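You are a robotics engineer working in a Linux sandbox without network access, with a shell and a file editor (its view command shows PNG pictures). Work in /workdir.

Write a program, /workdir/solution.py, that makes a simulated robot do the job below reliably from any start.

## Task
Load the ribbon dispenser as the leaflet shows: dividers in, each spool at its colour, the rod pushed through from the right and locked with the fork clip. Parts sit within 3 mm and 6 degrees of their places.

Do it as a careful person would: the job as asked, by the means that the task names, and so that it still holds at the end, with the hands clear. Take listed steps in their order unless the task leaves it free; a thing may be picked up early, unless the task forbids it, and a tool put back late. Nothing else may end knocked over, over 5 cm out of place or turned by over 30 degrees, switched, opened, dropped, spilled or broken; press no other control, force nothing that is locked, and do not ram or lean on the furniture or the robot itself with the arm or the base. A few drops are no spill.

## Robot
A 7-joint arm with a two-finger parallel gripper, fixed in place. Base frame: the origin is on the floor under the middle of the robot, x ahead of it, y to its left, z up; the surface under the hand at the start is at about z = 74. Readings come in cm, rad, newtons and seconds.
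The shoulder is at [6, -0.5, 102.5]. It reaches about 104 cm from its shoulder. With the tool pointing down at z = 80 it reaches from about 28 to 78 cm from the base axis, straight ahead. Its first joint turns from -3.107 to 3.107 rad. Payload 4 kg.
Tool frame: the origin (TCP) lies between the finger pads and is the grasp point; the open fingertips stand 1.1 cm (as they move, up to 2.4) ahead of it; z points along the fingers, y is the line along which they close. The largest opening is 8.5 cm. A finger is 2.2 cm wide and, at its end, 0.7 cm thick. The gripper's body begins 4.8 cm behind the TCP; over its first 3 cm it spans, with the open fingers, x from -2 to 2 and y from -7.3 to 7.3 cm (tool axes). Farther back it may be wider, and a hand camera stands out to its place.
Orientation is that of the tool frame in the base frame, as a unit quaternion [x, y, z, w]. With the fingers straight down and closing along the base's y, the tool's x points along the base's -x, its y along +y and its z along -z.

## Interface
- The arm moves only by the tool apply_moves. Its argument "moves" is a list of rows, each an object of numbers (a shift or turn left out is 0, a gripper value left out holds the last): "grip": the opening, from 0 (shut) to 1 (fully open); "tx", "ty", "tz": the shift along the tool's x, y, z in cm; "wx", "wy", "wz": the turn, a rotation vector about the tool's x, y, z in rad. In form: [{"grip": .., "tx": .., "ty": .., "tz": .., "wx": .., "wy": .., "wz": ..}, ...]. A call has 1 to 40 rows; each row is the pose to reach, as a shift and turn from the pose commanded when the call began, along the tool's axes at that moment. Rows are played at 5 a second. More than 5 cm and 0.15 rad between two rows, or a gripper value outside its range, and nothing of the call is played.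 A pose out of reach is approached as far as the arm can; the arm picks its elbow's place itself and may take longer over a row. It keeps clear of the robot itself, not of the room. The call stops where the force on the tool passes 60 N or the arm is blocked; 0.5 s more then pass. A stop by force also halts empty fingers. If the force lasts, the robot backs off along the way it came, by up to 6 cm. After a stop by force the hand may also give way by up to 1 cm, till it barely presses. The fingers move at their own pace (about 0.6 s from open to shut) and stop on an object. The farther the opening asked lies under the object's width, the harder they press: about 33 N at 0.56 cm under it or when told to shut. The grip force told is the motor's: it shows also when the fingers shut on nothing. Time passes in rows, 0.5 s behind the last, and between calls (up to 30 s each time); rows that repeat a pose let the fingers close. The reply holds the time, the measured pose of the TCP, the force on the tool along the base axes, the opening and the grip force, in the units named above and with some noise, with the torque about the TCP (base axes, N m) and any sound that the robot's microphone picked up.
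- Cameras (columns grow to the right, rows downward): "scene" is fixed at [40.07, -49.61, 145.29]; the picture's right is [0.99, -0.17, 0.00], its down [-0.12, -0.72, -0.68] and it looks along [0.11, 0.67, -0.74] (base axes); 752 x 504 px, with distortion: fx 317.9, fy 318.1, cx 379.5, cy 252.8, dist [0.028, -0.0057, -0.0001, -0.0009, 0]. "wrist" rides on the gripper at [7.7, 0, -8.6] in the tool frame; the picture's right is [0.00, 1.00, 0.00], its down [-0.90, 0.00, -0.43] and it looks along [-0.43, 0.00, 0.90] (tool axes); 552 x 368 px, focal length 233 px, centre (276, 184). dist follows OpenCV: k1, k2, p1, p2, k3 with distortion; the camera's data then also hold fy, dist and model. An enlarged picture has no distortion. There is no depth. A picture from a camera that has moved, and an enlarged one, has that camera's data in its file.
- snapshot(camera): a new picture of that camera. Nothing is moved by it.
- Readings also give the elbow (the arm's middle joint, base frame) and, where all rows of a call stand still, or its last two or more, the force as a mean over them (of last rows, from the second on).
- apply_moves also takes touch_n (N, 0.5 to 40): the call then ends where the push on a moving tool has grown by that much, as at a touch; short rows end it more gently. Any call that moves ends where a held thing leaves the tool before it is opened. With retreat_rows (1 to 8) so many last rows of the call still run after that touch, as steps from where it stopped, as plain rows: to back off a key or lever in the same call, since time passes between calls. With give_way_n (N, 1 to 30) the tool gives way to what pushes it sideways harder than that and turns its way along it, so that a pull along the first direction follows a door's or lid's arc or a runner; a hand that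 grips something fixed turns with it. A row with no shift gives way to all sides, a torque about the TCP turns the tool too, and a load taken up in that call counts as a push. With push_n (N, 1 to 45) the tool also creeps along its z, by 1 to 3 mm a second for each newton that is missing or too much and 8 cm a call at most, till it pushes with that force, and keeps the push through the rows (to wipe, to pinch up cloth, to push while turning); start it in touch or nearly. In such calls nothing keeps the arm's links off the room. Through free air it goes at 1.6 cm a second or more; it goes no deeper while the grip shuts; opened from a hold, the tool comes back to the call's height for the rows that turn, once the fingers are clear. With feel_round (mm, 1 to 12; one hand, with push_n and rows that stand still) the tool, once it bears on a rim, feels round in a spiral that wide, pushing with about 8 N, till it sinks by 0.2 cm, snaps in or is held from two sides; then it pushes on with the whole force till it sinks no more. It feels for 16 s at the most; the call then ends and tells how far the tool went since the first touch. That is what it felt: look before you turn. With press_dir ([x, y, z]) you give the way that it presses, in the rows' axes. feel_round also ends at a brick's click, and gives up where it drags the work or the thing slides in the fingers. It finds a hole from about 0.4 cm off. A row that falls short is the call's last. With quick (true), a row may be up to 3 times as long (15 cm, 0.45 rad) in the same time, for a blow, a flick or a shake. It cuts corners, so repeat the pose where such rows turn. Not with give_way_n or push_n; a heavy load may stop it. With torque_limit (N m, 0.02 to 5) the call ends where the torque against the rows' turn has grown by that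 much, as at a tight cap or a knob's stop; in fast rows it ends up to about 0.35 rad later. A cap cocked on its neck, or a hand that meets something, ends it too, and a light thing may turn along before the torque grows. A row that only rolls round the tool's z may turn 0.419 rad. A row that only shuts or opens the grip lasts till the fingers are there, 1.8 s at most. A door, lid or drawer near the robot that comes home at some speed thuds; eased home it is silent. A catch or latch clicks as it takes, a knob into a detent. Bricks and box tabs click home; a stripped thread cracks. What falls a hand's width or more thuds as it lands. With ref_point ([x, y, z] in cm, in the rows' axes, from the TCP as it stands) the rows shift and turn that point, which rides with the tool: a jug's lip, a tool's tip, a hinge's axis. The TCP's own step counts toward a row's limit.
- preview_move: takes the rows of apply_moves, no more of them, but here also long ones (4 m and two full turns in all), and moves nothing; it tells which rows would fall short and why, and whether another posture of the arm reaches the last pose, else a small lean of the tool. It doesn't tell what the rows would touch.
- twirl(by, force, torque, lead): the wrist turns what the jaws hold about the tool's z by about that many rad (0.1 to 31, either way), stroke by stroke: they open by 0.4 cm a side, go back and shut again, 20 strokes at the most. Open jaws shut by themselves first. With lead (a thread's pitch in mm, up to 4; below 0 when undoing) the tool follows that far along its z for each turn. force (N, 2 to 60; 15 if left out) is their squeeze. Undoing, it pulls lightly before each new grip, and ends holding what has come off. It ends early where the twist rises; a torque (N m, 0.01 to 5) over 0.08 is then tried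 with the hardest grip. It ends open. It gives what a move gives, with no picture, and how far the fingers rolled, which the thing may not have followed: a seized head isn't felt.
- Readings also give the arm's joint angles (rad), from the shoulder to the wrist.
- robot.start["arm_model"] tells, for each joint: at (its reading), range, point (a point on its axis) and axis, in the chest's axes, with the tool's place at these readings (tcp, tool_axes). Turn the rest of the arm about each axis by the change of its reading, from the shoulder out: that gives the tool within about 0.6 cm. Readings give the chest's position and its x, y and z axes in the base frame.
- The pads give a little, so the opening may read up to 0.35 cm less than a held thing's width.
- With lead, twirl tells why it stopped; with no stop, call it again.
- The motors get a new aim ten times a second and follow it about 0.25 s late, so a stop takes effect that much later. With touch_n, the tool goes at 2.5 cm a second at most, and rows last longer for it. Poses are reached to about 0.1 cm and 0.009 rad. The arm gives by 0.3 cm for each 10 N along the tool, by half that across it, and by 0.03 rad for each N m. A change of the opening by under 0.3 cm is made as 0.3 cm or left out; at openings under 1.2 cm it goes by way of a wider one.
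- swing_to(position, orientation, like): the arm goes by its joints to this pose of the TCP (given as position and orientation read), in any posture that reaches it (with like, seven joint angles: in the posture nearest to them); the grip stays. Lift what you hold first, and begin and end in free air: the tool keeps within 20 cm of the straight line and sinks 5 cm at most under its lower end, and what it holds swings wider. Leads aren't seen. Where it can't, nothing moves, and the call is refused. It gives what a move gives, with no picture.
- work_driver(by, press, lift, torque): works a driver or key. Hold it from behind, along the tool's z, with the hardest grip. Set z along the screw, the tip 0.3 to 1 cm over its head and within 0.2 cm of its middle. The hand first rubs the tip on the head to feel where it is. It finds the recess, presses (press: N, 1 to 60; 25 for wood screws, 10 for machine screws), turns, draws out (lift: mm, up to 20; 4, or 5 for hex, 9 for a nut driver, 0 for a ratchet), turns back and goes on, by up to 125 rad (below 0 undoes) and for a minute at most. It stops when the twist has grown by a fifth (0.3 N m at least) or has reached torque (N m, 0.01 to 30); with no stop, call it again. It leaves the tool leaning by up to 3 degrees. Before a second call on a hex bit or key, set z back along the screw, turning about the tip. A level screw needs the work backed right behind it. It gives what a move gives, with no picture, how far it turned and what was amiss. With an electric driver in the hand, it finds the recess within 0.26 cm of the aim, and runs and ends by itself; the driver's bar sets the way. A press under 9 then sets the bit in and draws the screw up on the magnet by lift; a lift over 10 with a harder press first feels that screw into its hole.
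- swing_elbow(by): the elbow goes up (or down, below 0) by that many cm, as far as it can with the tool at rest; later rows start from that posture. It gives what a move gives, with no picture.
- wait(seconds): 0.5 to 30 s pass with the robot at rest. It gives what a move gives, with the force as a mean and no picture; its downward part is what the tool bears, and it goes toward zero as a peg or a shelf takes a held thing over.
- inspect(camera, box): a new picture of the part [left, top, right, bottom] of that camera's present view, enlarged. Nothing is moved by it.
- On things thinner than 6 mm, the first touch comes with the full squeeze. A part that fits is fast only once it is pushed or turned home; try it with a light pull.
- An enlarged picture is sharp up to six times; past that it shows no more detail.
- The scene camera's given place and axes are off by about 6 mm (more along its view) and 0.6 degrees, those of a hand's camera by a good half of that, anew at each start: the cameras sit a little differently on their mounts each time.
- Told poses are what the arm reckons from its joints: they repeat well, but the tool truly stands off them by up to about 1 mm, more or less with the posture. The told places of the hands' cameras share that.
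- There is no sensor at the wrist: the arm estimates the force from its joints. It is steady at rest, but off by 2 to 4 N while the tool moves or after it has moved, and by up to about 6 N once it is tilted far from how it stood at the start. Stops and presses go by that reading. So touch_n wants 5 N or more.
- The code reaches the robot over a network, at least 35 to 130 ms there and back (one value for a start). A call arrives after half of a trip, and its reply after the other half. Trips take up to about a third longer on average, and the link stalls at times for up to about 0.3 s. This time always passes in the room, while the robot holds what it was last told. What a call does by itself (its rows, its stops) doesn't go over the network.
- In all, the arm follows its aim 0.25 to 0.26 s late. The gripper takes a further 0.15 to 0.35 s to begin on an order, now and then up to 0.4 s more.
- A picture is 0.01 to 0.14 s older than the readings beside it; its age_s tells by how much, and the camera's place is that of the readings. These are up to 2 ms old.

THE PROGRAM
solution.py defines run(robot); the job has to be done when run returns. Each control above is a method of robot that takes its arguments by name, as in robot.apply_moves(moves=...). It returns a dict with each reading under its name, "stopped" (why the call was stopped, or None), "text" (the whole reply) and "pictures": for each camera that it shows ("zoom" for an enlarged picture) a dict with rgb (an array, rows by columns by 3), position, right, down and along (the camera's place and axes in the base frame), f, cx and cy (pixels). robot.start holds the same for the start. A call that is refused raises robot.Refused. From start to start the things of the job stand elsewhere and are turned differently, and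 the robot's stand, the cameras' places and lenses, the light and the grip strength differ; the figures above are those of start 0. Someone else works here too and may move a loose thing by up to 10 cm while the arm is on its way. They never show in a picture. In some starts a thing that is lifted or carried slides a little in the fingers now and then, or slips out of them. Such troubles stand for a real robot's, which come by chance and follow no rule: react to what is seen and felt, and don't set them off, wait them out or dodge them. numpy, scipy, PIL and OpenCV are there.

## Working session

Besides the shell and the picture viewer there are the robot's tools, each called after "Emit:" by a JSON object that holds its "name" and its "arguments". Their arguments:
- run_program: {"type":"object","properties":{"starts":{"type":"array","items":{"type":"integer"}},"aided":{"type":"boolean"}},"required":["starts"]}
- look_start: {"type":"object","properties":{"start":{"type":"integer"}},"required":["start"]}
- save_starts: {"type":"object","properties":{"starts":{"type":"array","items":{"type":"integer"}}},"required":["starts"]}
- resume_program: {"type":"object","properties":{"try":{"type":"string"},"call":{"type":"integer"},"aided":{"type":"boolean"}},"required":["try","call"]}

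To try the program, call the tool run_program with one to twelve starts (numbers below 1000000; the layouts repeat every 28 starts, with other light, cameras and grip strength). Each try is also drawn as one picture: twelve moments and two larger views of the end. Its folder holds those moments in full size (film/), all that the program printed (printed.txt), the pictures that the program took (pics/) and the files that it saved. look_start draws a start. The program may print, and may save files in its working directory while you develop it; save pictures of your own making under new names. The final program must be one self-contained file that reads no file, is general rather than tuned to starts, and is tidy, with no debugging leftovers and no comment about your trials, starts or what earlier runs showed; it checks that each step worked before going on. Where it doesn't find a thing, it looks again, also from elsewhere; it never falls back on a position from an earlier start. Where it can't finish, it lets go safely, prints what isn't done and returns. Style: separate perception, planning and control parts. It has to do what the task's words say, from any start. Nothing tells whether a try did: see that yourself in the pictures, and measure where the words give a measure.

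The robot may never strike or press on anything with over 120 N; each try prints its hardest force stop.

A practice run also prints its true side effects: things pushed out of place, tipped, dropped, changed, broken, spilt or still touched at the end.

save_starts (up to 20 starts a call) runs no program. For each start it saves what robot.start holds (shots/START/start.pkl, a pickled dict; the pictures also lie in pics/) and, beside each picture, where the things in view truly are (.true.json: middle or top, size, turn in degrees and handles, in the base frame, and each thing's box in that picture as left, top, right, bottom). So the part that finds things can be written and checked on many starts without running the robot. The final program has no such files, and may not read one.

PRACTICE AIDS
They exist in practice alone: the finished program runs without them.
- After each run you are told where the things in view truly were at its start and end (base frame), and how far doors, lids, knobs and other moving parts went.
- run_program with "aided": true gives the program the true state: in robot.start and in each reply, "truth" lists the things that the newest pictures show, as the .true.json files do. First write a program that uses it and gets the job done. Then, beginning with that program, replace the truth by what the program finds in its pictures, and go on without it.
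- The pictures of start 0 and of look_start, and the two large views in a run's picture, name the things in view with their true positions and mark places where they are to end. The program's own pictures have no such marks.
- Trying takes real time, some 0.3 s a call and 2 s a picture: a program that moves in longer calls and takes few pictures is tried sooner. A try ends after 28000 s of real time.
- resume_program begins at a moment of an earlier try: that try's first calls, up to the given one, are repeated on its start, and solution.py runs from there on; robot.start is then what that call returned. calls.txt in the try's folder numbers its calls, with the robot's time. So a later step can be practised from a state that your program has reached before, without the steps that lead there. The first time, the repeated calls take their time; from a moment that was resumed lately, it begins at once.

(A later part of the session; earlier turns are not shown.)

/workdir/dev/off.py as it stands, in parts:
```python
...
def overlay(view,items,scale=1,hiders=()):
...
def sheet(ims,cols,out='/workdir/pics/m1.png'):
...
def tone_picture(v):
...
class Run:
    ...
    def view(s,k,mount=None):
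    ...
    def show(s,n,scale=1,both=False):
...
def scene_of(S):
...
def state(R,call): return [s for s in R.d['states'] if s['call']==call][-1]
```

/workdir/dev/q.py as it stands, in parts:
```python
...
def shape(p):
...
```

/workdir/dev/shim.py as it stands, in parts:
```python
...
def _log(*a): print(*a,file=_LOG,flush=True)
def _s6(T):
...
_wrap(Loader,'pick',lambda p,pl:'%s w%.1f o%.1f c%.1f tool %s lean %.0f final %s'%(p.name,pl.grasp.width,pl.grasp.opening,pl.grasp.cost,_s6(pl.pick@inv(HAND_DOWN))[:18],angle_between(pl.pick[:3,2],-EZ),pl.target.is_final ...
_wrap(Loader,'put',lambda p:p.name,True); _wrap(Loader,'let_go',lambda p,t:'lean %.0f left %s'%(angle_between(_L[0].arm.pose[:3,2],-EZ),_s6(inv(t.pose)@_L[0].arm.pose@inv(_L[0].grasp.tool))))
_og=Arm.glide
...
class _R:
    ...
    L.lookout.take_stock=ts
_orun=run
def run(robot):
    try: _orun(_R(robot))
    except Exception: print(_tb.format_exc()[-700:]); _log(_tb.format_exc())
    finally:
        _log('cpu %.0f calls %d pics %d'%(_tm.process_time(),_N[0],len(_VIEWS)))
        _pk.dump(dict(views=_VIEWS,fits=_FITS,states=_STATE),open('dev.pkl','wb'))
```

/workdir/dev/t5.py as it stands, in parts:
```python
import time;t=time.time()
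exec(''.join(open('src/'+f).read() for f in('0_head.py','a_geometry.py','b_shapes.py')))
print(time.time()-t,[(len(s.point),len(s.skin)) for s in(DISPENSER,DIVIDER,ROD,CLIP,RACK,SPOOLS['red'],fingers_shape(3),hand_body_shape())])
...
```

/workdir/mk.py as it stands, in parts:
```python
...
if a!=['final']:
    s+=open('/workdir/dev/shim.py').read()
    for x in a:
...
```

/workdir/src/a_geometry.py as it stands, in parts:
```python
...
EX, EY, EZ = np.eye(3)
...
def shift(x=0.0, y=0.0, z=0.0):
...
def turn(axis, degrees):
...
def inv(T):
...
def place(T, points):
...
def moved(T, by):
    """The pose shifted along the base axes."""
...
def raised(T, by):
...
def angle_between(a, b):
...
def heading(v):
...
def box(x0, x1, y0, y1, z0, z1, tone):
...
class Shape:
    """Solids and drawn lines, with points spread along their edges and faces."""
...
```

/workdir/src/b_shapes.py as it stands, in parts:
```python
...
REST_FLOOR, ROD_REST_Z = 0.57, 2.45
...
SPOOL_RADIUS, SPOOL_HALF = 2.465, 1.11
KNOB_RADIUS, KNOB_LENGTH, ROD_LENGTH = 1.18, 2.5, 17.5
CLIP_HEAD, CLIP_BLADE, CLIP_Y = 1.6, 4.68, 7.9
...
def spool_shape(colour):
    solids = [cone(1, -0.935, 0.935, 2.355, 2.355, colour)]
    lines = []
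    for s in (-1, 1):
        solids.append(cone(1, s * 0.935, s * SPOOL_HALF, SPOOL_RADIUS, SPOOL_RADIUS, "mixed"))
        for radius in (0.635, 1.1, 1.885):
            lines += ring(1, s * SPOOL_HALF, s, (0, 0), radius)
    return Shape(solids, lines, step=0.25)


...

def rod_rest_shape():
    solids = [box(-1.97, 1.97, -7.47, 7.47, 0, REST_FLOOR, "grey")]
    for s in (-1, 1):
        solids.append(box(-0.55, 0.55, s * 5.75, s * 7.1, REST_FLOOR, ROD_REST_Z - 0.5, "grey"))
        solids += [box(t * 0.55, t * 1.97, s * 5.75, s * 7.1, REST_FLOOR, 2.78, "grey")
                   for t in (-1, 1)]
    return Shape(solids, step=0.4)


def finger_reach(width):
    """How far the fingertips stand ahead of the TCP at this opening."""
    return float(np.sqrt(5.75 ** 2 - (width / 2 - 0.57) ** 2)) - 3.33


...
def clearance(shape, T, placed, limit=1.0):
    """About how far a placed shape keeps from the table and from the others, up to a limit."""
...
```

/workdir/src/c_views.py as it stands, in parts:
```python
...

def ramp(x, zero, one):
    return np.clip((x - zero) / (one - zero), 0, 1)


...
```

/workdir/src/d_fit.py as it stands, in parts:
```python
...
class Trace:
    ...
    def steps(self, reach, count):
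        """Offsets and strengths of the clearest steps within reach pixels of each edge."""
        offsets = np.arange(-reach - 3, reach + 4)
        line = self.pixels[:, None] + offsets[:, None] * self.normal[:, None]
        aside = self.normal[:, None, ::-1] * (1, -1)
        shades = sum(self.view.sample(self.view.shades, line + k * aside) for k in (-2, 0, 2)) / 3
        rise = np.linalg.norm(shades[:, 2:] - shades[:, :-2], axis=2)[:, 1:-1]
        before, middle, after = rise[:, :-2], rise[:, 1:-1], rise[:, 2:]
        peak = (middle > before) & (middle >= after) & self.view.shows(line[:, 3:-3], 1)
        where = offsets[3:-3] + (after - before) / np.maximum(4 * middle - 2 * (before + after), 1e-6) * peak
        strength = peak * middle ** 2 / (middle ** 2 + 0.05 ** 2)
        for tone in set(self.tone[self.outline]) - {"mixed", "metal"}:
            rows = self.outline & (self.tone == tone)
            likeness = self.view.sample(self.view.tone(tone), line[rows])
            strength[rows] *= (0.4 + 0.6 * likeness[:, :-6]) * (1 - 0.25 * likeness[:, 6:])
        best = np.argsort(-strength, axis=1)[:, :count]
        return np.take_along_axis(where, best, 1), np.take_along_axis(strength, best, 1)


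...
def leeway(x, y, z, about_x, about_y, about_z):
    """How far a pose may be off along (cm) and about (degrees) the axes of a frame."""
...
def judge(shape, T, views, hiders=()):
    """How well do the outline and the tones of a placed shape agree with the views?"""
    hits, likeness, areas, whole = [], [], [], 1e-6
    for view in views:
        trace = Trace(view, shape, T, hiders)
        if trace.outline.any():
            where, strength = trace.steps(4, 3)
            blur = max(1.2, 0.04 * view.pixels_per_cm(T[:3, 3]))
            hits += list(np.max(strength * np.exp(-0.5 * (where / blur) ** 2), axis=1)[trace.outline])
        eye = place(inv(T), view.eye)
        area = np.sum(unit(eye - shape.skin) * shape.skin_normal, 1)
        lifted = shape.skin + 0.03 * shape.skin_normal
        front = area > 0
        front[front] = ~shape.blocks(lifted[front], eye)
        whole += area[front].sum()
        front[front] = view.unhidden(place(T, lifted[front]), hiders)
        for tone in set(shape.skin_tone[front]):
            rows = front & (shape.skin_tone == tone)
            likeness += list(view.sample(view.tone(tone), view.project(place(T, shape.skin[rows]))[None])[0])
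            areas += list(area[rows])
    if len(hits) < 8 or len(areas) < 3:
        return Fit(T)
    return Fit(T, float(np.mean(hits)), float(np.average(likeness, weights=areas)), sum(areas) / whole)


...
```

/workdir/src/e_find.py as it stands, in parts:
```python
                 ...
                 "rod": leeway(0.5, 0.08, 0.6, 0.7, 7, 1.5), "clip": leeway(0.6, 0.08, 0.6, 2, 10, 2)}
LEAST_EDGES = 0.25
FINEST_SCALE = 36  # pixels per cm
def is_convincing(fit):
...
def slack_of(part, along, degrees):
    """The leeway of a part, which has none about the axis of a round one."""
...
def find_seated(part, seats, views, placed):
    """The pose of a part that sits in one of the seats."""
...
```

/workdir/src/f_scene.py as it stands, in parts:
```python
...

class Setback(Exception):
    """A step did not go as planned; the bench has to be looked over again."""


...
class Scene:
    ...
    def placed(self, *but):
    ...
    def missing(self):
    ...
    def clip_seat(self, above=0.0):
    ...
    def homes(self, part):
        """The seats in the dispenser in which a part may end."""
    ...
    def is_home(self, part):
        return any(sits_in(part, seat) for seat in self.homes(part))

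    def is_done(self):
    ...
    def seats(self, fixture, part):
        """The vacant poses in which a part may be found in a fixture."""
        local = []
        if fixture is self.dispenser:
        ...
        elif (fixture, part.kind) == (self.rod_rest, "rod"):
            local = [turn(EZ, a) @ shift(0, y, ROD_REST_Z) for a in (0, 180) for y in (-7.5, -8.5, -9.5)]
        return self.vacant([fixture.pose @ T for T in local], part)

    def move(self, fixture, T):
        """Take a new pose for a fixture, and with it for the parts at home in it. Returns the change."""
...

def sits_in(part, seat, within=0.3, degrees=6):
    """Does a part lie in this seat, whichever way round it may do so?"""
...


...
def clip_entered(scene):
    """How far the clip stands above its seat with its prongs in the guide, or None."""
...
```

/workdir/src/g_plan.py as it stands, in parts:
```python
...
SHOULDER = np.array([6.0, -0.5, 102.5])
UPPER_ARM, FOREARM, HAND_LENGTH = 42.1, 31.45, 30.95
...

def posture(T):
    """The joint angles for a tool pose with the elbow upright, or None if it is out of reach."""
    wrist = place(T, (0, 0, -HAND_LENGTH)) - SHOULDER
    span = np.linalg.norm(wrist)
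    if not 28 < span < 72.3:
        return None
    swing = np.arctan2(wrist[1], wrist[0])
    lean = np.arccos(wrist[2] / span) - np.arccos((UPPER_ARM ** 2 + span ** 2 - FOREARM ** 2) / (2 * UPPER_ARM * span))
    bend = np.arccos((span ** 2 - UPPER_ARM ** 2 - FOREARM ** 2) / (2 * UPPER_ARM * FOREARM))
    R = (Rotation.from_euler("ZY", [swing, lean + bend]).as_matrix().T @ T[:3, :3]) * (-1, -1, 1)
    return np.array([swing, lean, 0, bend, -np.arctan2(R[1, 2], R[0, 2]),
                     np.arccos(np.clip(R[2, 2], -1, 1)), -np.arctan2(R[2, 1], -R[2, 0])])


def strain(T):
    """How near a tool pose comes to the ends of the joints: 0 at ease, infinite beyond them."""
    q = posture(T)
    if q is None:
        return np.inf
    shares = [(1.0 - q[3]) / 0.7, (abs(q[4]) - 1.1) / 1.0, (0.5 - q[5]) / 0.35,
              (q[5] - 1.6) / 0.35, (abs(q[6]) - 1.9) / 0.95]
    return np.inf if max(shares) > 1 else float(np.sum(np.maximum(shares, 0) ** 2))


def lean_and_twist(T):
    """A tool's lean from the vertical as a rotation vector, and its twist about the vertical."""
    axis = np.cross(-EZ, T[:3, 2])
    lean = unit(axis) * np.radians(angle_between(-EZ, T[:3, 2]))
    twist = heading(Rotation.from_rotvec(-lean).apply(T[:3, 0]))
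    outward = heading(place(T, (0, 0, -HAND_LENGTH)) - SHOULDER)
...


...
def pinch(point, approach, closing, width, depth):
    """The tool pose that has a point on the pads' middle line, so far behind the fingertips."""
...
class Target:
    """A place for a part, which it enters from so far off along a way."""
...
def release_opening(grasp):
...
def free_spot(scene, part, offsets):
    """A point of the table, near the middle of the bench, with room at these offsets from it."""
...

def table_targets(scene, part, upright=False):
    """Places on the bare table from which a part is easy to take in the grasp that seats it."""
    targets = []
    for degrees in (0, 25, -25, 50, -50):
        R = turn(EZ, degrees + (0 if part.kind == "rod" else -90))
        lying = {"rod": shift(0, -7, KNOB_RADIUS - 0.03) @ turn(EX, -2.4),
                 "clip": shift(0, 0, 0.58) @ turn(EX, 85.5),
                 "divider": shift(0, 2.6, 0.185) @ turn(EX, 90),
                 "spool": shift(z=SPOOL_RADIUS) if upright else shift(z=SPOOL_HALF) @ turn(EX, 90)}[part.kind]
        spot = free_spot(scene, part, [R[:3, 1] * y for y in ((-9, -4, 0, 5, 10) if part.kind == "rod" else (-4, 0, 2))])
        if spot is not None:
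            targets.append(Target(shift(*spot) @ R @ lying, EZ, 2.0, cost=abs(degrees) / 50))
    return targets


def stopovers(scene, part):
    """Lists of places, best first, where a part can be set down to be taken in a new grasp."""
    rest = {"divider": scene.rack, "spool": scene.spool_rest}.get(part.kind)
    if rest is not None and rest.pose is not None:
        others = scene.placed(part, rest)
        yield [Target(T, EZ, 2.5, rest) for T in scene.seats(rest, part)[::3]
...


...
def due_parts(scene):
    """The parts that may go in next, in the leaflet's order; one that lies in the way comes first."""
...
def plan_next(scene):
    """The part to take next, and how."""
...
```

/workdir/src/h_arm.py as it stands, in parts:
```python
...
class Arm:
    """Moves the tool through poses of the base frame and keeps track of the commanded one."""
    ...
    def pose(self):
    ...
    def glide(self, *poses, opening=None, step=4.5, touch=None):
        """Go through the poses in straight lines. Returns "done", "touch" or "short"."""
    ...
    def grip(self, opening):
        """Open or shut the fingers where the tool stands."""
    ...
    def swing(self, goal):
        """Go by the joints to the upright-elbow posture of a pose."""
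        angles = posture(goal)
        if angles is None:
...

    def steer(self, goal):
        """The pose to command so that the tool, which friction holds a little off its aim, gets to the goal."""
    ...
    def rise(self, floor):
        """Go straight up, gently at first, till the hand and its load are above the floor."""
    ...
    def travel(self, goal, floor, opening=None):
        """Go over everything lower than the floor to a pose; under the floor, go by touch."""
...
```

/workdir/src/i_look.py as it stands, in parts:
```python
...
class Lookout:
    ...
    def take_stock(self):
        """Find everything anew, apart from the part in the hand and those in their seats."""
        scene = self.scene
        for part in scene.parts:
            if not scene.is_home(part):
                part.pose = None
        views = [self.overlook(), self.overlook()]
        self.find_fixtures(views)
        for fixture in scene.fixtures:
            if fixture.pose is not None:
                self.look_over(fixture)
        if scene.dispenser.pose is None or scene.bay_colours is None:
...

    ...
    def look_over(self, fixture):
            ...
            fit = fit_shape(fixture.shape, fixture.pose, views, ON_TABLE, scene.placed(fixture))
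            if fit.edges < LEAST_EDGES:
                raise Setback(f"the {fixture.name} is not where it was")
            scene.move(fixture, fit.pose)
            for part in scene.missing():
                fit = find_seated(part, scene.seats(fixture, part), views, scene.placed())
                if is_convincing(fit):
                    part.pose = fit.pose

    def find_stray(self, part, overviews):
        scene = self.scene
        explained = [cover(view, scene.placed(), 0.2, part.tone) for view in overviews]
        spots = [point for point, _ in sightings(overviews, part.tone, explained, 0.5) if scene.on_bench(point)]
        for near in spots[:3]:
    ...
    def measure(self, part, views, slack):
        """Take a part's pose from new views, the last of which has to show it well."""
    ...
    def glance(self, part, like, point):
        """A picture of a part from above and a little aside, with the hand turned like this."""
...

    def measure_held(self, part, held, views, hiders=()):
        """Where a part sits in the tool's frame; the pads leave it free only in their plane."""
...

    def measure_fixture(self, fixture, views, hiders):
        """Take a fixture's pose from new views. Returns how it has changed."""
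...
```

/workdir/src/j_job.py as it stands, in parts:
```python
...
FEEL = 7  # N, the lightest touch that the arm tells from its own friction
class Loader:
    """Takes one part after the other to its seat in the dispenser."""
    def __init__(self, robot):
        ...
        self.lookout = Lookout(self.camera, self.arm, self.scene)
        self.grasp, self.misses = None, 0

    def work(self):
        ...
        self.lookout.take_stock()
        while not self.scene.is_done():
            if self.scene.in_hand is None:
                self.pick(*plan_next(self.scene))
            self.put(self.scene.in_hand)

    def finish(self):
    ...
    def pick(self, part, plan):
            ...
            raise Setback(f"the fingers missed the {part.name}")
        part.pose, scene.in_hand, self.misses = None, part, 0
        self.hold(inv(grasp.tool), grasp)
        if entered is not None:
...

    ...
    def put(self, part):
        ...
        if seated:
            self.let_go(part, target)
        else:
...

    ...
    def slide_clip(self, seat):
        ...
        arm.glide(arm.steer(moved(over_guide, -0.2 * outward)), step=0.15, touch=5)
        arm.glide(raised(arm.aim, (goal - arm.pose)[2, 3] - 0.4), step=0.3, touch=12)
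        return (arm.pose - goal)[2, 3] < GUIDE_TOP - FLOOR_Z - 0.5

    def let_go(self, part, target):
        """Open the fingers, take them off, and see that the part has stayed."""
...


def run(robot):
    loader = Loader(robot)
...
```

```bash
cd /workdir; cat > dev/sub.py <<'E'
def sub(f,a,b,n=1):
    f='/workdir/src/'+f; s=open(f).read(); assert a in s,(f,a); open(f,'w').write(s.replace(a,b,n))
def between(f,a,b,new):
    f='/workdir/src/'+f; s=open(f).read(); i=s.index(a); j=s.index(b,i+1) if b else len(s); open(f,'w').write(s[:i]+new+s[j:])
E
python3 - <<'E'
exec(open('dev/sub.py').read())
between('b_shapes.py','def rod_rest_shape','def finger_reach','''def rod_rest_shape():
    solids = [box(-1.97, 1.97, -6.8, 6.8, 0, REST_FLOOR, "grey")]
    for s in (-1, 1):
        solids.append(box(-0.65, 0.65, s * 5.46, s * 6.8, REST_FLOOR, ROD_REST_Z - 0.45, "grey"))
        solids += [box(t * 0.65, t * 1.97, s * 5.46, s * 6.8, REST_FLOOR, 2.6, "grey") for t in (-1, 1)]
    return Shape(solids, step=0.4)


''')
sub('b_shapes.py','''    return Shape(solids, lines, step=0.25)
''','''    shape = Shape(solids, lines, step=0.25)
    on_label = np.abs(np.hypot(shape.skin[:, 0], shape.skin[:, 2]) - 1.5) < 0.3
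    shape.skin_tone[on_label] = colour
    return shape
''')
sub('d_fit.py','''        front = area > 0
''','''        front = (area > 0) & ~np.isin(shape.skin_tone, VAGUE_TONES)
''')
sub('d_fit.py','''- {"mixed", "metal"}:''','''- set(VAGUE_TONES):''')
sub('c_views.py','''

def ramp(''','''VAGUE_TONES = ("mixed", "metal")


def ramp(''')
sub('f_scene.py','for y in (-7.5, -8.5, -9.5)','for y in (-7, -8, -9)')
sub('f_scene.py','return any(sits_in(part, seat) for seat in self.homes(part))','return any(sits_in(part, seat, HOME_WITHIN[part.kind], 7) for seat in self.homes(part))')
sub('f_scene.py','def sits_in(part, seat, within=0.3, degrees=6):','def sits_in(part, seat, within, degrees):')
sub('f_scene.py','class Setback(','HOME_WITHIN = {"divider": 0.45, "spool": 0.45, "rod": 0.25, "clip": 0.3}\n\n\nclass Setback(')
sub('e_find.py','LEAST_EDGES = 0.25','''SLACK_IN_SEAT = {"divider": leeway(0.1, 0.15, 0.5, 6, 3, 2), "spool": leeway(0.1, 0.15, 0.5, 5, 0, 3),
                 "rod": leeway(0.04, 0.6, 0.04, 0.2, 0, 0.2), "clip": leeway(0.06, 0.06, 0.8, 1, 1, 1)}
LEAST_EDGES = 0.33''')
between('g_plan.py','def posture','def lean_and_twist','''def posture(T):
    """The easiest joint angles with the elbow upright for a tool pose, and their strain.

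    The strain is 0 at ease, and infinite out of reach or beyond the end of a joint.
    """
    wrist = place(T, (0, 0, -HAND_LENGTH)) - SHOULDER
    span = np.linalg.norm(wrist)
    if not 28 < span < 72.3:
        return None, np.inf
    swing = np.arctan2(wrist[1], wrist[0])
    lean = np.arccos(wrist[2] / span) - np.arccos((UPPER_ARM ** 2 + span ** 2 - FOREARM ** 2) / (2 * UPPER_ARM * span))
    bend = np.arccos((span ** 2 - UPPER_ARM ** 2 - FOREARM ** 2) / (2 * UPPER_ARM * FOREARM))
    R = (Rotation.from_euler("ZY", [swing, lean + bend]).as_matrix().T @ T[:3, :3]) * (-1, -1, 1)
    options = []
    for side in (1, -1):
        roll, twist = -np.arctan2(side * R[1, 2], side * R[0, 2]), -np.arctan2(side * R[2, 1], -side * R[2, 0])
        flex = side * np.arccos(np.clip(R[2, 2], -1, 1))
        shares = [(1.0 - bend) / 0.7, (abs(roll) - 1.1) / 1.0, min(0.5 - flex, 0.4) / 0.5,
                  (abs(flex) - 1.6) / 0.35, (abs(twist) - 1.9) / 0.95]
        options.append((np.array([swing, lean, 0, bend, roll, flex, twist]),
                        np.inf if max(shares) > 1 else float(np.sum(np.maximum(shares, 0) ** 2))))
    return min(options, key=lambda option: option[1])


def strain(T):
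    return posture(T)[1]


''')
sub('h_arm.py','angles = posture(goal)','angles, _ = posture(goal)')
between('g_plan.py','def table_targets','def stopovers','''def table_targets(scene, part, upright=False):
    """Places on the bare table from which a part is easy to take in the grasp that seats it."""
    lying = {"rod": shift(0, -7, KNOB_RADIUS - 0.03) @ turn(EX, -2.4),
             "clip": shift(0, 0, 0.58) @ turn(EX, 85.5),
             "divider": shift(0, 2.6, 0.185) @ turn(EX, 90),
             "spool": shift(z=SPOOL_RADIUS) if upright else shift(z=SPOOL_HALF) @ turn(EX, 90)}[part.kind]
    targets = []
    for degrees in (0, 25, -25, 50, -50):
        if part is scene.rod:
            R = turn(EZ, heading(scene.dispenser.pose[:3, 0]) + degrees)
            spot = free_spot(scene, part, [R[:3, 1] * y for y in (-9, -4, 0, 5, 10)])
        else:
            spot = free_spot(scene, part, [np.zeros(3)])
            R = None if spot is None else turn(EZ, heading(spot - SHOULDER) + degrees - 90)
        if spot is not None:
            targets.append(Target(shift(*spot) @ R @ lying, EZ, 2.0, cost=abs(degrees) / 50))
    return targets


''')
sub('i_look.py','''            if fit.edges < LEAST_EDGES:
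                raise Setback(f"the {fixture.name} is not where it was")
            scene.move(fixture, fit.pose)
            for part in scene.missing():
                fit = find_seated(part, scene.seats(fixture, part), views, scene.placed())
                if is_convincing(fit):
                    part.pose = fit.pose
''','''            scene.move(fixture, fit.pose)
            for part in scene.missing():
                found = find_seated(part, scene.seats(fixture, part), views, scene.placed())
                if is_convincing(found):
                    part.pose = found.pose
        if fit.edges < LEAST_EDGES:
            if fixture is scene.dispenser:
                raise Setback("the dispenser is not where it was")
            fixture.pose = None
''')
sub('i_look.py','''                if is_convincing(fit):
                    part.pose = fit.pose
                    return''','''                if is_convincing(fit) and abs(clearance(part.shape, fit.pose, scene.placed())) < 0.5:
                    part.pose = fit.pose
                    return''')
between('j_job.py','    def let_go','def run(','''    def let_go(self, part, target, seat):
        """Open the fingers, take them off, and see that the part has stayed."""
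        arm, scene = self.arm, self.scene
        tool, scene.in_hand = arm.pose, None
        left = (tool @ inv(self.grasp.tool) - seat)[:3, 3] @ target.way
        part.pose = moved(seat, target.way * (max(left, 0) if part.kind in ("rod", "clip") else 0))
        arm.grip(release_opening(self.grasp))
        arm.rise(scene.floor)
        self.lookout.check(part, target.fixture, tool)
        if target.is_final and not scene.is_home(part):
            raise Setback(f"the {part.name} is not in its seat")

    def press_clip(self):
        """Push the clip home with the fingertips on its head."""
        arm, clip = self.arm, self.scene.clip
        tool = plan_press(self.scene)
        arm.travel(raised(tool, 1.0), self.scene.floor, 0)
        arm.glide(arm.steer(tool), step=0.3, touch=FEEL)
        arm.glide(raised(arm.aim, -clip_entered(self.scene) - 3), step=0.3, touch=35)
        clip.pose = raised(clip.pose, (arm.pose - tool)[2, 3])
        arm.rise(self.scene.floor)
        self.lookout.check(clip, self.scene.dispenser, tool)


''')
sub('j_job.py','self.let_go(part, target)','self.let_go(part, target, seat)')
sub('i_look.py','    def measure_held(','''    def check(self, part, fixture, tool):
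        """Look at a part that the hand has just left at this tool pose, and at what it sits in."""
        views, T = [self.glance(part, tool, place(tool, (0, 0, 2)))], part.pose
        if fixture is not None:
            part.pose = self.measure_fixture(fixture, views, []) @ T
        self.measure(part, views, SLACK_IN_SEAT[part.kind] if fixture is self.scene.dispenser else slack_of(part, 0.4, 5))

    def measure_held(''')
open('src/g_plan.py','a').write('''

def plan_press(scene):
    """The tool pose that has the shut fingertips on the clip's head."""
    head = place(scene.clip.pose, (0, 0, CLIP_HEAD))
    tools = [pinch(head, -EZ, side * scene.dispenser.pose[:3, k], 0, 0) for k in (0, 1) for side in (-1, 1)]
    return min(tools, key=lambda T: strain(T) + strain(raised(T, 6)))
''')
s=open('dev/shim.py').read()
s=s.replace("lambda p,t:'lean %.0f left %s'%(angle_between(_L[0].arm.pose[:3,2],-EZ),_s6(inv(t.pose)@","lambda p,t,seat:'lean %.0f left %s'%(angle_between(_L[0].arm.pose[:3,2],-EZ),_s6(inv(seat)@")
open('dev/shim.py','w').write(s)
E
cat > dev/x6.py <<'E'
def _w(self):
    print(_s6(inv(self.scene.clip_seat())@self.scene.clip.pose))
    o=Arm.glide
    def g(s,*p,**k):
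        r=o(s,*p,**k); print(r,k,s.reading['position'],s.reading['force'],[l for l in s.reading['text'].split('\n') if 'lick' in l]); return r
    Arm.glide=g
    self.press_clip(); print(_s6(inv(self.scene.clip_seat())@self.scene.clip.pose))
Loader.work=_w
E
python3 mk.py resume=013_start1:978 dev/x6.py
```

```text
(no output)
```

Emit:
{"name": "resume_program", "arguments": {"try": "013_start1", "call": 978}}

```text
start 1: the program ran to its end; ended at 1620 s after 10 calls; force stops 0; side effects: none; picture: runs/014_start1/film.png
truly, at the start (base frame, cm): white ribbon dispenser middle [61.6, -5.9, 76.9], turned -94.0 degrees; red ribbon spool middle [46.4, 1.4, 77.1], turned -169.0 degrees; yellow ribbon spool middle [43.2, 17.3, 77.1], turned -169.0 degrees; green ribbon spool middle [47.4, -3.9, 77.1], turned -169.0 degrees; blue ribbon spool middle [44.3, 12.0, 77.1], turned -169.0 degrees; pink ribbon spool middle [45.3, 6.7, 77.1], turned -169.0 degrees; black divider middle [73.6, 2.5, 77.3], turned -90.0 degrees; black divider middle [73.6, -2.0, 77.3], turned -90.0 degrees; black divider middle [73.6, -6.5, 77.3], turned -90.0 degrees; black divider middle [73.6, -11.0, 77.3], turned -90.0 degrees; orange fork clip middle [67.7, 13.4, 74.5], turned 175.0 degrees; spindle rod middle [44.5, -21.1, 76.5], turned -10.0 degrees; spool rest middle [45.3, 6.7, 74.6], turned -79.0 degrees
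truly, at the end (base frame, cm): white ribbon dispenser middle [61.6, -5.9, 76.9], turned -94.0 degrees; red ribbon spool middle [62.1, -0.4, 78.0], turned 176.0 degrees; yellow ribbon spool middle [61.8, -3.2, 78.0], turned 176.0 degrees; green ribbon spool middle [61.7, -6.0, 78.0], turned -4.0 degrees; blue ribbon spool middle [61.5, -8.9, 78.0], turned -4.0 degrees; pink ribbon spool middle [61.3, -11.7, 78.0], turned -4.0 degrees; black divider middle [61.7, -4.7, 78.2], turned -94.0 degrees; black divider middle [61.6, -7.6, 78.2], turned -94.0 degrees; black divider middle [61.4, -10.4, 78.2], turned -94.0 degrees; black divider middle [62.0, -1.9, 78.2], turned -94.0 degrees; orange fork clip middle [62.2, 1.8, 78.7], turned -94.0 degrees; spindle rod middle [61.6, -6.4, 78.0], turned -4.0 degrees; divider rest middle [73.6, -2.0, 74.9], turned -90.0 degrees; leaflet middle [88.2, -7.0, 87.3], turned -90.0 degrees; spool rest middle [45.3, 6.7, 74.6], turned -79.0 degrees; rod rest middle [44.7, -20.0, 75.4], turned -99.0 degrees
[-0.00 0.20 -0.17 | -0.7 -0.2 -0.4]
done {'opening': 0} [62.27, 1.66, 85.75] [-0.7, -1.1, 1.0] []
done {'touch': 9} [62.25, 1.73, 85.17] [-1.3, -1.2, 1.1] []
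touch {'step': 0.3, 'touch': 7} [62.3, 1.75, 84.31] [-1.1, -0.5, 1.4] []
touch {'step': 0.3, 'touch': 35} [62.37, 1.63, 84.3] [-0.7, -0.8, 3.0] []
done {'step': 1.5} [62.33, 1.69, 86.93] [-0.9, -0.8, 2.2] []
done {'opening': None} [67.47, 3.65, 90.52] [-0.3, -1.5, 1.9] []
[0.00 0.17 -0.13 | -1.3 0.2 -0.2]
done {'opening': 8.5} [67.46, 3.67, 90.56] [-0.3, -1.4, 2.0] []
done {} [67.34, 3.69, 96.3] [0.8, 0.0, 2.4] []
The dispenser is loaded and locked.
```

```bash
cd /workdir; python3 - <<'E'
exec(open('dev/sub.py').read())
sub('j_job.py','''        while not self.scene.is_done():
            if self.scene.in_hand is None:
                self.pick(*plan_next(self.scene))
            self.put(self.scene.in_hand)
''','''        scene = self.scene
        while not scene.is_done():
            if scene.in_hand is not None:
                self.put(scene.in_hand)
            elif due_parts(scene) == [scene.clip] and clip_entered(scene) and not self.pressed:
                self.press_clip()
            else:
                self.pick(*plan_next(scene))
''')
sub('j_job.py','self.grasp, self.misses = None, 0','self.grasp, self.misses, self.pressed = None, 0, False')
sub('j_job.py','''        part.pose, scene.in_hand, self.misses = None, part, 0
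''','''        part.pose, scene.in_hand, self.misses, self.pressed = None, part, 0, False
''')
sub('j_job.py','''        tool = plan_press(self.scene)
''','''        tool, self.pressed = plan_press(self.scene), True
''')
sub('j_job.py','''        if target.is_final and not scene.is_home(part):''','''        if target.is_final and not scene.is_home(part) and not (part is scene.clip and clip_entered(scene)):''')
sub('j_job.py','''(goal - arm.pose)[2, 3] - 0.4), step=0.3, touch=12)''','''(goal - arm.pose)[2, 3] - 0.9), step=0.3, touch=12)''')
E
python3 mk.py; sed -n '/class Loader/,/def finish/p' src/j_job.py
```

```text
class Loader:
    """Takes one part after the other to its seat in the dispenser."""

    def __init__(self, robot):
        self.arm, self.scene = Arm(robot), Scene()
        self.camera = Camera(robot, self.arm)
        self.lookout = Lookout(self.camera, self.arm, self.scene)
        self.grasp, self.misses, self.pressed = None, 0, False

    def work(self):
        self.check_hand()
        self.lookout.take_stock()
        scene = self.scene
        while not scene.is_done():
            if scene.in_hand is not None:
                self.put(scene.in_hand)
            elif due_parts(scene) == [scene.clip] and clip_entered(scene) and not self.pressed:
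                self.press_clip()
            else:
                self.pick(*plan_next(scene))

    def finish(self):
```

Emit:
{"name": "run_program", "arguments": {"starts": [0,2,5,7]}}

```text
start 0: the program ran to its end; ended at 179 s after 152 calls; force stops 0; side effects: none; picture: runs/015_start0/film.png
truly, at the start (base frame, cm): white ribbon dispenser middle [65.8, -8.4, 76.9], turned -86.0 degrees; red ribbon spool middle [51.3, 0.6, 77.1], turned 164.0 degrees; yellow ribbon spool middle [55.7, 16.1, 77.1], turned 164.0 degrees; green ribbon spool middle [49.9, -4.6, 77.1], turned 164.0 degrees; blue ribbon spool middle [54.3, 10.9, 77.1], turned 164.0 degrees; pink ribbon spool middle [52.8, 5.8, 77.1], turned 164.0 degrees; black divider middle [78.2, -1.5, 77.3], turned -92.0 degrees; black divider middle [78.0, -6.0, 77.3], turned -92.0 degrees; black divider middle [77.9, -10.5, 77.3], turned -92.0 degrees; black divider middle [77.8, -15.0, 77.3], turned -92.0 degrees; orange fork clip middle [64.7, 13.1, 74.5], turned -145.0 degrees; spindle rod middle [45.3, -20.0, 76.5], turned -32.0 degrees; spool rest middle [52.8, 5.8, 74.6], turned -106.0 degrees
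truly, at the end (base frame, cm): white ribbon dispenser middle [65.8, -8.4, 76.9], turned -86.0 degrees; red ribbon spool middle [51.3, 0.6, 77.1], turned 164.0 degrees; yellow ribbon spool middle [55.7, 16.1, 77.1], turned 164.0 degrees; green ribbon spool middle [49.9, -4.6, 77.1], turned 164.0 degrees; blue ribbon spool middle [54.3, 10.9, 77.1], turned 164.0 degrees; pink ribbon spool middle [52.8, 5.8, 77.1], turned 164.0 degrees; black divider middle [78.2, -1.5, 77.3], turned -92.0 degrees; black divider middle [78.0, -6.0, 77.3], turned -92.0 degrees; black divider middle [77.9, -10.5, 77.3], turned -92.0 degrees; black divider middle [77.8, -15.0, 77.3], turned -92.0 degrees; orange fork clip middle [64.7, 13.1, 74.5], turned -145.0 degrees; spindle rod middle [45.3, -20.0, 76.5], turned -32.0 degrees; spool rest middle [52.8, 5.8, 74.6], turned -106.0 degrees; divider rest middle [78.0, -6.0, 74.9], turned -92.0 degrees
Looking again: the dispenser was not found.
Looking again: the dispenser was not found.
Looking again: the dispenser was not found.
Looking again: the dispenser was not found.
Looking again: the dispenser was not found.
Looking again: the dispenser was not found.
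Looking again: the dispenser was not found.
Looking again: the dispenser was not found.
Looking again: the dispenser was not found.
Looking again: the dispenser was not found.
Looking again: the dispenser was not found.
Looking again: the dispenser was not found.
Looking again: the dispenser was not found.
Looking again: the dispenser was not found.
Looking again: the dispenser was not found.
Looking again: the dispenser was not found.
Looking again: the dispenser was not found.
Looking again: the dispenser was not found.
Looking again: the dispenser was not found.
Looking again: the dispenser was not found.
Looking again: the dispenser was not found.
Looking again: the dispenser was not found.
Looking again: the dispenser was not found.
Looking again: the dispenser was not found.
Looking again: the dispenser was not found.
Looking again: the dispenser was not found.
Looking again: the dispenser was not found.
Looking again: the dispenser was not found.
Looking again: the dispenser was not found.
Looking again: the dispenser was not found.
Not in place: divider, divider, divider, divider, red spool, yellow spool, green spool, blue spool, pink spool, rod, clip.

start 2: the program ran to its end; ended at 681 s after 456 calls; force stops 0; side effects: none; picture: runs/015_start2/film.png
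truly, at the start (base frame, cm): white ribbon dispenser middle [66.2, -7.5, 76.9], turned -80.0 degrees; red ribbon spool middle [53.2, 0.4, 77.1], turned -168.0 degrees; yellow ribbon spool middle [49.8, 16.2, 77.1], turned -168.0 degrees; green ribbon spool middle [54.3, -4.9, 77.1], turned -168.0 degrees; blue ribbon spool middle [51.0, 10.9, 77.1], turned -168.0 degrees; pink ribbon spool middle [52.1, 5.6, 77.1], turned -168.0 degrees; black divider middle [78.1, 2.1, 77.3], turned -91.0 degrees; black divider middle [78.0, -2.4, 77.3], turned -91.0 degrees; black divider middle [77.9, -6.9, 77.3], turned -91.0 degrees; black divider middle [77.8, -11.4, 77.3], turned -91.0 degrees; orange fork clip middle [69.7, 13.4, 74.5], turned 0.0 degrees; spindle rod middle [61.4, -32.5, 76.5], turned -37.0 degrees; rod rest middle [62.1, -31.6, 75.4], turned -127.0 degrees
truly, at the end (base frame, cm): white ribbon dispenser middle [66.2, -7.5, 76.9], turned -80.0 degrees; red ribbon spool middle [65.4, -2.1, 78.0], turned -171.0 degrees; yellow ribbon spool middle [65.8, -5.1, 78.0], turned 9.0 degrees; green ribbon spool middle [66.3, -7.8, 78.0], turned 9.0 degrees; blue ribbon spool middle [66.8, -10.6, 78.0], turned -170.0 degrees; pink ribbon spool middle [67.3, -13.3, 78.0], turned -172.0 degrees; black divider middle [66.1, -6.4, 78.2], turned -81.0 degrees; black divider middle [65.6, -3.6, 78.2], turned -80.0 degrees; black divider middle [66.6, -9.2, 78.2], turned -81.0 degrees; black divider middle [67.0, -12.0, 78.2], turned -80.0 degrees; orange fork clip middle [65.0, 0.1, 78.7], turned -80.0 degrees; spindle rod middle [66.3, -8.0, 78.0], turned 10.0 degrees; spool rest middle [52.1, 5.6, 74.6], turned -78.0 degrees; divider rest middle [78.0, -2.4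, 74.9], turned -91.0 degrees; leaflet middle [93.2, -7.0, 87.3], turned -90.0 degrees; rod rest middle [62.1, -31.6, 75.4], turned -127.0 degrees
Looking again: the dispenser is not where it was.
Looking again: the dispenser is not where it was.
Looking again: the fingers met something over the clip.
The dispenser is loaded and locked.

start 5: the program ran to its end; ended at 1346 s after 990 calls; force stops 0; side effects: none; picture: runs/015_start5/film.png
truly, at the start (base frame, cm): white ribbon dispenser middle [61.6, -8.4, 76.9], turned -90.0 degrees; red ribbon spool middle [49.4, 4.8, 77.1], turned -164.0 degrees; yellow ribbon spool middle [44.9, 20.3, 77.1], turned -164.0 degrees; green ribbon spool middle [50.9, -0.4, 77.1], turned -164.0 degrees; blue ribbon spool middle [46.4, 15.1, 77.1], turned -164.0 degrees; pink ribbon spool middle [47.9, 9.9, 77.1], turned -164.0 degrees; black divider middle [72.9, 6.7, 77.3], turned -88.0 degrees; black divider middle [73.0, 2.2, 77.3], turned -88.0 degrees; black divider middle [73.1, -2.3, 77.3], turned -88.0 degrees; black divider middle [73.3, -6.8, 77.3], turned -88.0 degrees; orange fork clip middle [68.6, 13.9, 74.8], turned -36.0 degrees; spindle rod middle [46.9, -17.0, 76.5], turned 38.0 degrees; spool rest middle [47.9, 9.9, 74.6], turned -74.0 degrees; rod rest middle [46.3, -16.1, 75.4], turned -52.0 degrees; divider rest middle [73.0, 2.2, 74.9], turned -88.0 degrees
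truly, at the end (base frame, cm): white ribbon dispenser middle [61.5, -8.4, 76.9], turned -90.0 degrees; red ribbon spool middle [61.4, -2.9, 78.0], turned 178.0 degrees; yellow ribbon spool middle [61.4, -5.8, 78.0], turned -179.0 degrees; green ribbon spool middle [61.5, -8.7, 78.0], turned -178.0 degrees; blue ribbon spool middle [61.6, -11.4, 78.0], turned -180.0 degrees; pink ribbon spool middle [61.6, -14.4, 78.0], turned -179.0 degrees; black divider middle [61.6, -10.1, 78.2], turned -90.0 degrees; black divider middle [61.5, -7.3, 78.2], turned -89.0 degrees; black divider middle [61.6, -13.0, 78.2], turned -90.0 degrees; black divider middle [61.5, -4.4, 78.2], turned -90.0 degrees; orange fork clip middle [68.6, 13.9, 74.8], turned -36.0 degrees; spindle rod middle [61.6, -8.9, 78.0], turned 0.0 degrees; spool rest middle [47.9, 9.9, 74.6], turned -74.0 degrees; divider rest middle [73.0, 2.2, 74.9], turned -88.0 degrees; leaflet middle [88.8, -5.9, 87.3], turned -91.0 degrees; rod rest middle [46.3, -16.1, 75.4], turned -52.0 degrees
Looking again: the pink spool does not sit in the fingers as it should.
Looking again: the pink spool does not sit in the fingers as it should.
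Looking again: the pink spool does not sit in the fingers as it should.
Looking again: the rod was not found.
Looking again: the clip cannot be reached.
Looking again: the clip cannot be reached.
Looking again: the clip cannot be reached.
Looking again: the clip cannot be reached.
Looking again: the clip cannot be reached.
Looking again: the clip cannot be reached.
Looking again: the fingers met something over the clip.
Looking again: the clip cannot be reached.
Looking again: the clip cannot be reached.
Looking again: the clip cannot be reached.
Looking again: the clip cannot be reached.
Looking again: the clip cannot be reached.
Looking again: the clip cannot be reached.
Looking again: the clip cannot be reached.
Looking again: the clip cannot be reached.
Looking again: the clip cannot be reached.
Looking again: the clip cannot be reached.
Looking again: the clip cannot be reached.
Looking again: the clip cannot be reached.
Looking again: the clip cannot be reached.
Looking again: the clip cannot be reached.
Looking again: the clip cannot be reached.
Looking again: the clip cannot be reached.
Looking again: the clip cannot be reached.
Looking again: the clip cannot be reached.
Looking again: the clip cannot be reached.
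Not in place: clip.

start 7: the program ran to its end; ended at 852 s after 583 calls; force stops 0; side effects: none; picture: runs/015_start7/film.png
truly, at the start (base frame, cm): white ribbon dispenser middle [66.8, -1.9, 76.9], turned -97.0 degrees; red ribbon spool middle [52.0, 4.5, 77.1], turned 179.0 degrees; yellow ribbon spool middle [52.4, 20.7, 77.1], turned 179.0 degrees; green ribbon spool middle [51.9, -0.9, 77.1], turned 179.0 degrees; blue ribbon spool middle [52.2, 15.3, 77.1], turned 179.0 degrees; pink ribbon spool middle [52.1, 9.9, 77.1], turned 179.0 degrees; black divider middle [78.6, 7.5, 77.3], turned -90.0 degrees; black divider middle [78.6, 3.0, 77.3], turned -90.0 degrees; black divider middle [78.6, -1.5, 77.3], turned -90.0 degrees; black divider middle [78.6, -6.0, 77.3], turned -90.0 degrees; orange fork clip middle [65.3, 15.3, 74.5], turned -24.0 degrees; spindle rod middle [49.1, -15.5, 76.5], turned 7.0 degrees; rod rest middle [49.1, -14.4, 75.4], turned -83.0 degrees; white shelf bar middle [54.8, -48.8, 74.8], turned -90.0 degrees
truly, at the end (base frame, cm): white ribbon dispenser middle [66.8, -1.9, 76.9], turned -97.0 degrees; red ribbon spool middle [67.5, 3.6, 78.0], turned -6.0 degrees; yellow ribbon spool middle [67.2, 0.7, 78.0], turned -7.0 degrees; green ribbon spool middle [66.8, -2.1, 78.0], turned -7.0 degrees; blue ribbon spool middle [66.5, -4.9, 78.0], turned -7.0 degrees; pink ribbon spool middle [66.2, -7.7, 78.0], turned -7.0 degrees; black divider middle [66.3, -6.4, 78.2], turned -97.0 degrees; black divider middle [67.3, 2.1, 78.2], turned -97.0 degrees; black divider middle [66.6, -3.5, 78.2], turned -97.0 degrees; black divider middle [66.9, -0.7, 78.2], turned -96.0 degrees; orange fork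 clip middle [48.2, -32.9, 74.5], turned 142.0 degrees; spindle rod middle [66.8, -2.4, 78.0], turned -7.0 degrees; spool rest middle [52.1, 9.9, 74.6], turned -91.0 degrees; divider rest middle [78.6, 3.0, 74.9], turned -90.0 degrees; rod rest middle [49.1, -14.4, 75.4], turned -83.0 degrees; leaflet middle [93.7, -0.5, 87.3], turned -91.0 degrees
Looking again: the part slipped out of the fingers.
Looking again: the clip is not where it should be.
Looking again: the clip was not found.
Looking again: the clip was not found.
Looking again: the clip was not found.
Looking again: the clip was not found.
Looking again: the clip was not found.
Looking again: the clip was not found.
Looking again: the dispenser was not found.
Looking again: the dispenser is not where it was.
Looking again: the dispenser was not found.
Looking again: the dispenser was not found.
Looking again: the dispenser was not found.
Looking again: the dispenser was not found.
Looking again: the dispenser was not found.
Looking again: the dispenser was not found.
Looking again: the dispenser was not found.
Looking again: the dispenser was not found.
Looking again: the dispenser is not where it was.
Looking again: the dispenser was not found.
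Looking again: the dispenser was not found.
Looking again: the dispenser was not found.
Looking again: the dispenser was not found.
Looking again: the dispenser was not found.
Looking again: the dispenser is not where it was.
Looking again: the dispenser was not found.
Looking again: the dispenser was not found.
Looking again: the dispenser is not where it was.
Looking again: the dispenser was not found.
Looking again: the dispenser was not found.
Not in place: clip.
```

```bash
cd /workdir; python3 - <<'E'
s=open('dev/shim.py').read()
s=s.replace('''_orun=run
def run(robot):
    try: _orun(_R(robot))
    except Exception: print(_tb.format_exc()[-700:]); _log(_tb.format_exc())
    finally:
''','''_orun=run
def run(robot):
    import builtins,collections
    said=collections.Counter(); globals()['print']=lambda *a,**k: builtins.print(*a,**k) if k else said.update([' '.join(map(str,a)).replace('Looking again: the ','')])
    try: _orun(_R(robot))
    except Exception: builtins.print(_tb.format_exc()[-700:]); _log(_tb.format_exc())
    finally:
        builtins.print(' | '.join(k+('x%d'%n if n>1 else '') for k,n in said.items()))
''')
s+='\nATTEMPTS=12\n'
open('dev/shim.py','w').write(s)
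E
head -12 runs/015_start0/log.txt | cut -c1-150; grep -B4 SETBACK runs/015_start2/log.txt | cut -c1-150; grep -B3 -m5 SETBACK runs/015_start5/log.txt | cut -c1-150;  grep -B4 -m3 SETBACK runs/015_start7/log.txt | cut -c1-150; grep -h "find_fixture disp" runs/015_start7/log.txt | head -14; tail -qn1 runs/015*/log.txt
```

```text
work @0 t0 
   swing @2
SETBACK @5 the dispenser was not found
work @5 t11 
SETBACK @10 the dispenser was not found
work @10 t17 
SETBACK @15 the dispenser was not found
work @15 t22 
   find_fixture dispenser #3 [28.94 -22.27 74.00 | 0.0 0.0 179.0] e0.07 t0.19 s0.99
SETBACK @20 the dispenser was not found
work @20 t27 
SETBACK @25 the dispenser was not found
   fit#137 measure_held rod [72] d [0.06 0.01 0.09 | -0.0 -0.6 -0.3] e0.73 t1.00 s1.00
put @225 t328 rod
   fit#138 measure_held rod [73, 74] d [-0.03 -0.02 0.06 | -0.0 -0.1 -0.1] e0.73 t0.96 s0.50
   fit#139 measure_fixture dispenser [73, 74] d [-0.04 -0.01 -0.13 | 0.0 -0.0 0.2] e0.31 t0.41 s0.52
SETBACK @229 the dispenser is not where it was
--
   find_loose clip #170 [71.29 13.34 74.28 | 67.0 65.7 71.5] e0.65 t0.99 s1.00
put @253 t369 rod
   fit#171 measure_held rod [87, 88] d [-0.06 0.00 0.01 | 0.0 2.1 0.1] e0.74 t0.96 s0.50
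   fit#172 measure_fixture dispenser [87, 88] d [-0.04 0.07 -0.04 | 0.0 0.0 -0.1] e0.29 t0.42 s0.56
SETBACK @257 the dispenser is not where it was
--
pick @328 t495 clip w2.9 o4.4 c0.0 tool [52.53 -17.43 76.2 lean 42 final True
   fit#218 measure clip [114] d [0.01 -0.03 -0.08 | 2.1 0.2 0.9] e0.68 t1.00 s1.00
   fit#219 measure clip [114, 115] d [0.07 -0.06 -0.02 | 2.8 -0.8 -0.6] e0.60 t0.99 s1.00
   glide @334 touch off [ 0.15 -0.    0.41] F [-0.8, -1.2, 1.1] 
SETBACK @334 the fingers met something over the clip
   fit#129 measure_held pink [64] d [0.06 0.01 -0.03 | -0.0 -0.1 0.3] e0.77 t0.69 s1.00
put @185 t264 pink spool
   fit#130 measure_held pink [65, 66] d [-0.00 0.00 0.01 | -0.0 0.1 -0.0] e0.81 t0.50 s1.00
SETBACK @189 the pink spool does not sit in the fingers as it should
--
   find_loose clip #166 [68.08 12.34 74.58 | 83.6 -21.6 -3.8] e0.68 t0.99 s1.00
put @213 t304 pink spool
   fit#167 measure_held pink [79, 80] d [-0.01 0.00 0.01 | 0.0 0.2 -0.1] e0.81 t0.50 s1.00
SETBACK @217 the pink spool does not sit in the fingers as it should
--
   find_loose clip #203 [68.12 12.39 74.55 | 83.2 -21.3 -4.1] e0.71 t0.99 s1.00
put @241 t341 pink spool
   fit#204 measure_held pink [93, 94] d [-0.01 0.00 0.02 | -0.0 0.3 -0.1] e0.81 t0.50 s1.00
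SETBACK @245 the pink spool does not sit in the fingers as it should
--
let_go @306 t453 lean 0 left [0.11 -0.05 -0.11 | -0.2 0.1 -0.4]
   fit#291 measure_fixture dispenser [121] d [-0.03 -0.04 0.03 | 0.0 0.0 -0.3] e0.80 t0.64 s0.16
   fit#292 measure pink [121] d [0.11 -0.04 -0.03 | 0.1 0.0 -0.0] e0.59 t0.87 s0.88
SETBACK @310 the rod was not found
--
let_go @352 t522 lean 21 left [-0.08 0.04 -0.01 | -0.3 0.1 -0.4]
   fit#333 measure_fixture dispenser [139] d [0.06 -0.01 0.17 | 0.0 0.0 -0.5] e0.77 t0.64 s0.47
   fit#334 measure rod [139] d [0.04 -0.07 -0.01 | 0.0 -0.0 0.1] e0.57 t0.98 s1.00
SETBACK @356 the clip cannot be reached
   fit#76 measure divider [19] d [0.02 -0.05 0.13 | 0.0 -0.3 -0.5] e0.57 t0.93 s0.99
pick @46 t72 divider w0.4 o1.7 c0.2 tool [78.41 7.45 80.51  lean 8 final True
   fit#77 measure divider [20] d [0.00 -0.10 0.16 | 0.3 0.0 0.2] e0.73 t0.95 s0.84
   fit#78 measure divider [20, 21] d [0.01 0.03 -0.11 | -0.1 0.1 -0.1] e0.59 t0.96 s0.88
SETBACK @53 the part slipped out of the fingers
--
let_go @279 t414 lean 4 left [-0.03 -0.11 -0.06 | 0.2 -0.5 0.2]
   fit#217 measure clip [97] d [-0.06 -0.13 0.04 | 1.5 0.3 1.1] e0.62 t0.98 s1.00
pick @283 t418 clip w2.9 o4.4 c1.5 tool [46.32 -31.37 76.4 lean 12 final False
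   fit#218 measure clip [98] d [0.04 -0.05 -0.07 | 0.1 -0.3 -0.5] e0.47 t0.16 s1.00
SETBACK @285 the clip is not where it should be
--
   find_loose clip #249 [47.02 -31.99 74.24 | 44.3 -92.4 -97.9] e0.46 t0.19 s1.00
   find_loose clip #256 [47.38 -31.90 75.11 | 63.6 -113.4 -63.4] e0.17 t0.15 s1.00
   find_loose clip #263 [68.94 1.23 74.48 | 77.6 54.3 54.3] e0.00 t0.00 s0.00
   find_loose clip #270 [64.55 4.68 75.53 | -98.0 -79.6 -48.1] e0.25 t0.00 s0.58
SETBACK @314 the clip was not found
   find_fixture dispenser #3 [66.69 -2.23 73.86 | 0.0 0.0 -6.9] e0.61 t0.81 s1.00
   find_fixture dispenser #82 [66.86 -2.14 73.93 | 0.0 0.0 -6.7] e0.67 t0.69 s1.00
   find_fixture dispenser #222 [66.89 -2.10 73.97 | 0.0 0.0 -6.2] e0.67 t0.54 s0.93
   find_fixture dispenser #274 [66.79 -2.13 73.98 | 0.0 0.0 -6.5] e0.66 t0.48 s1.00
   find_fixture dispenser #326 [66.84 -2.06 73.96 | 0.0 0.0 -6.5] e0.66 t0.49 s1.00
   find_fixture dispenser #364 [66.80 -2.08 73.97 | 0.0 0.0 -6.2] e0.65 t0.53 s0.93
   find_fixture dispenser #416 [66.80 -2.10 73.99 | 0.0 0.0 -6.5] e0.68 t0.50 s1.00
   find_fixture dispenser #482 [66.80 -2.09 73.96 | 0.0 0.0 -6.4] e0.67 t0.49 s1.00
   find_fixture dispenser #520 [45.90 58.45 74.00 | 0.0 0.0 89.8] e0.25 t0.88 s0.43
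   find_fixture dispenser #524 [39.69 64.45 74.00 | 0.0 0.0 0.2] e0.42 t0.99 s0.37
   find_fixture dispenser #542 [63.15 -52.64 74.00 | 0.0 0.0 89.6] e0.27 t0.61 s0.54
   find_fixture dispenser #546 [45.96 58.50 74.00 | 0.0 0.0 90.6] e0.28 t0.88 s0.43
   find_fixture dispenser #550 [63.39 -45.03 74.00 | 0.0 0.0 89.6] e0.25 t0.58 s0.54
   find_fixture dispenser #554 [62.50 -44.89 74.00 | 0.0 0.0 90.2] e0.27 t0.64 s0.54
cpu 5 calls 152 pics 60
cpu 46 calls 456 pics 154
cpu 241 calls 990 pics 442
cpu 134 calls 583 pics 233
```

```bash
cd /workdir; cat > dev/q.py <<'E'
exec(open('/workdir/dev/off.py').read())
R=Run('015_start0'); print(R.d['states'][-1]['leaf'][[0,4]]); v=[R.view(0),R.view(1)]
R7=Run('015_start7'); print([None if s['leaf'] is None else s['leaf'][0,0] for s in R7.d['states']][::9])
v+=[R7.view(0),R7.view(98)]
R2=Run('015_start2'); R5=Run('015_start5'); v+=[R2.view(73),R5.view(66)]
sheet([overlay(x,[]) for x in v[:3]]+[tone_picture(x) for x in v[:3]]+R7.show(218)+R2.show(139)[:1]+R5.show(130)[1:]+[tone_picture(x) for x in v[3:]],3)
E
python3 dev/q.py
```

```text
[[34.45 55.57 74.  ]
 [34.45 67.01 74.  ]]
[None, None, None]
```

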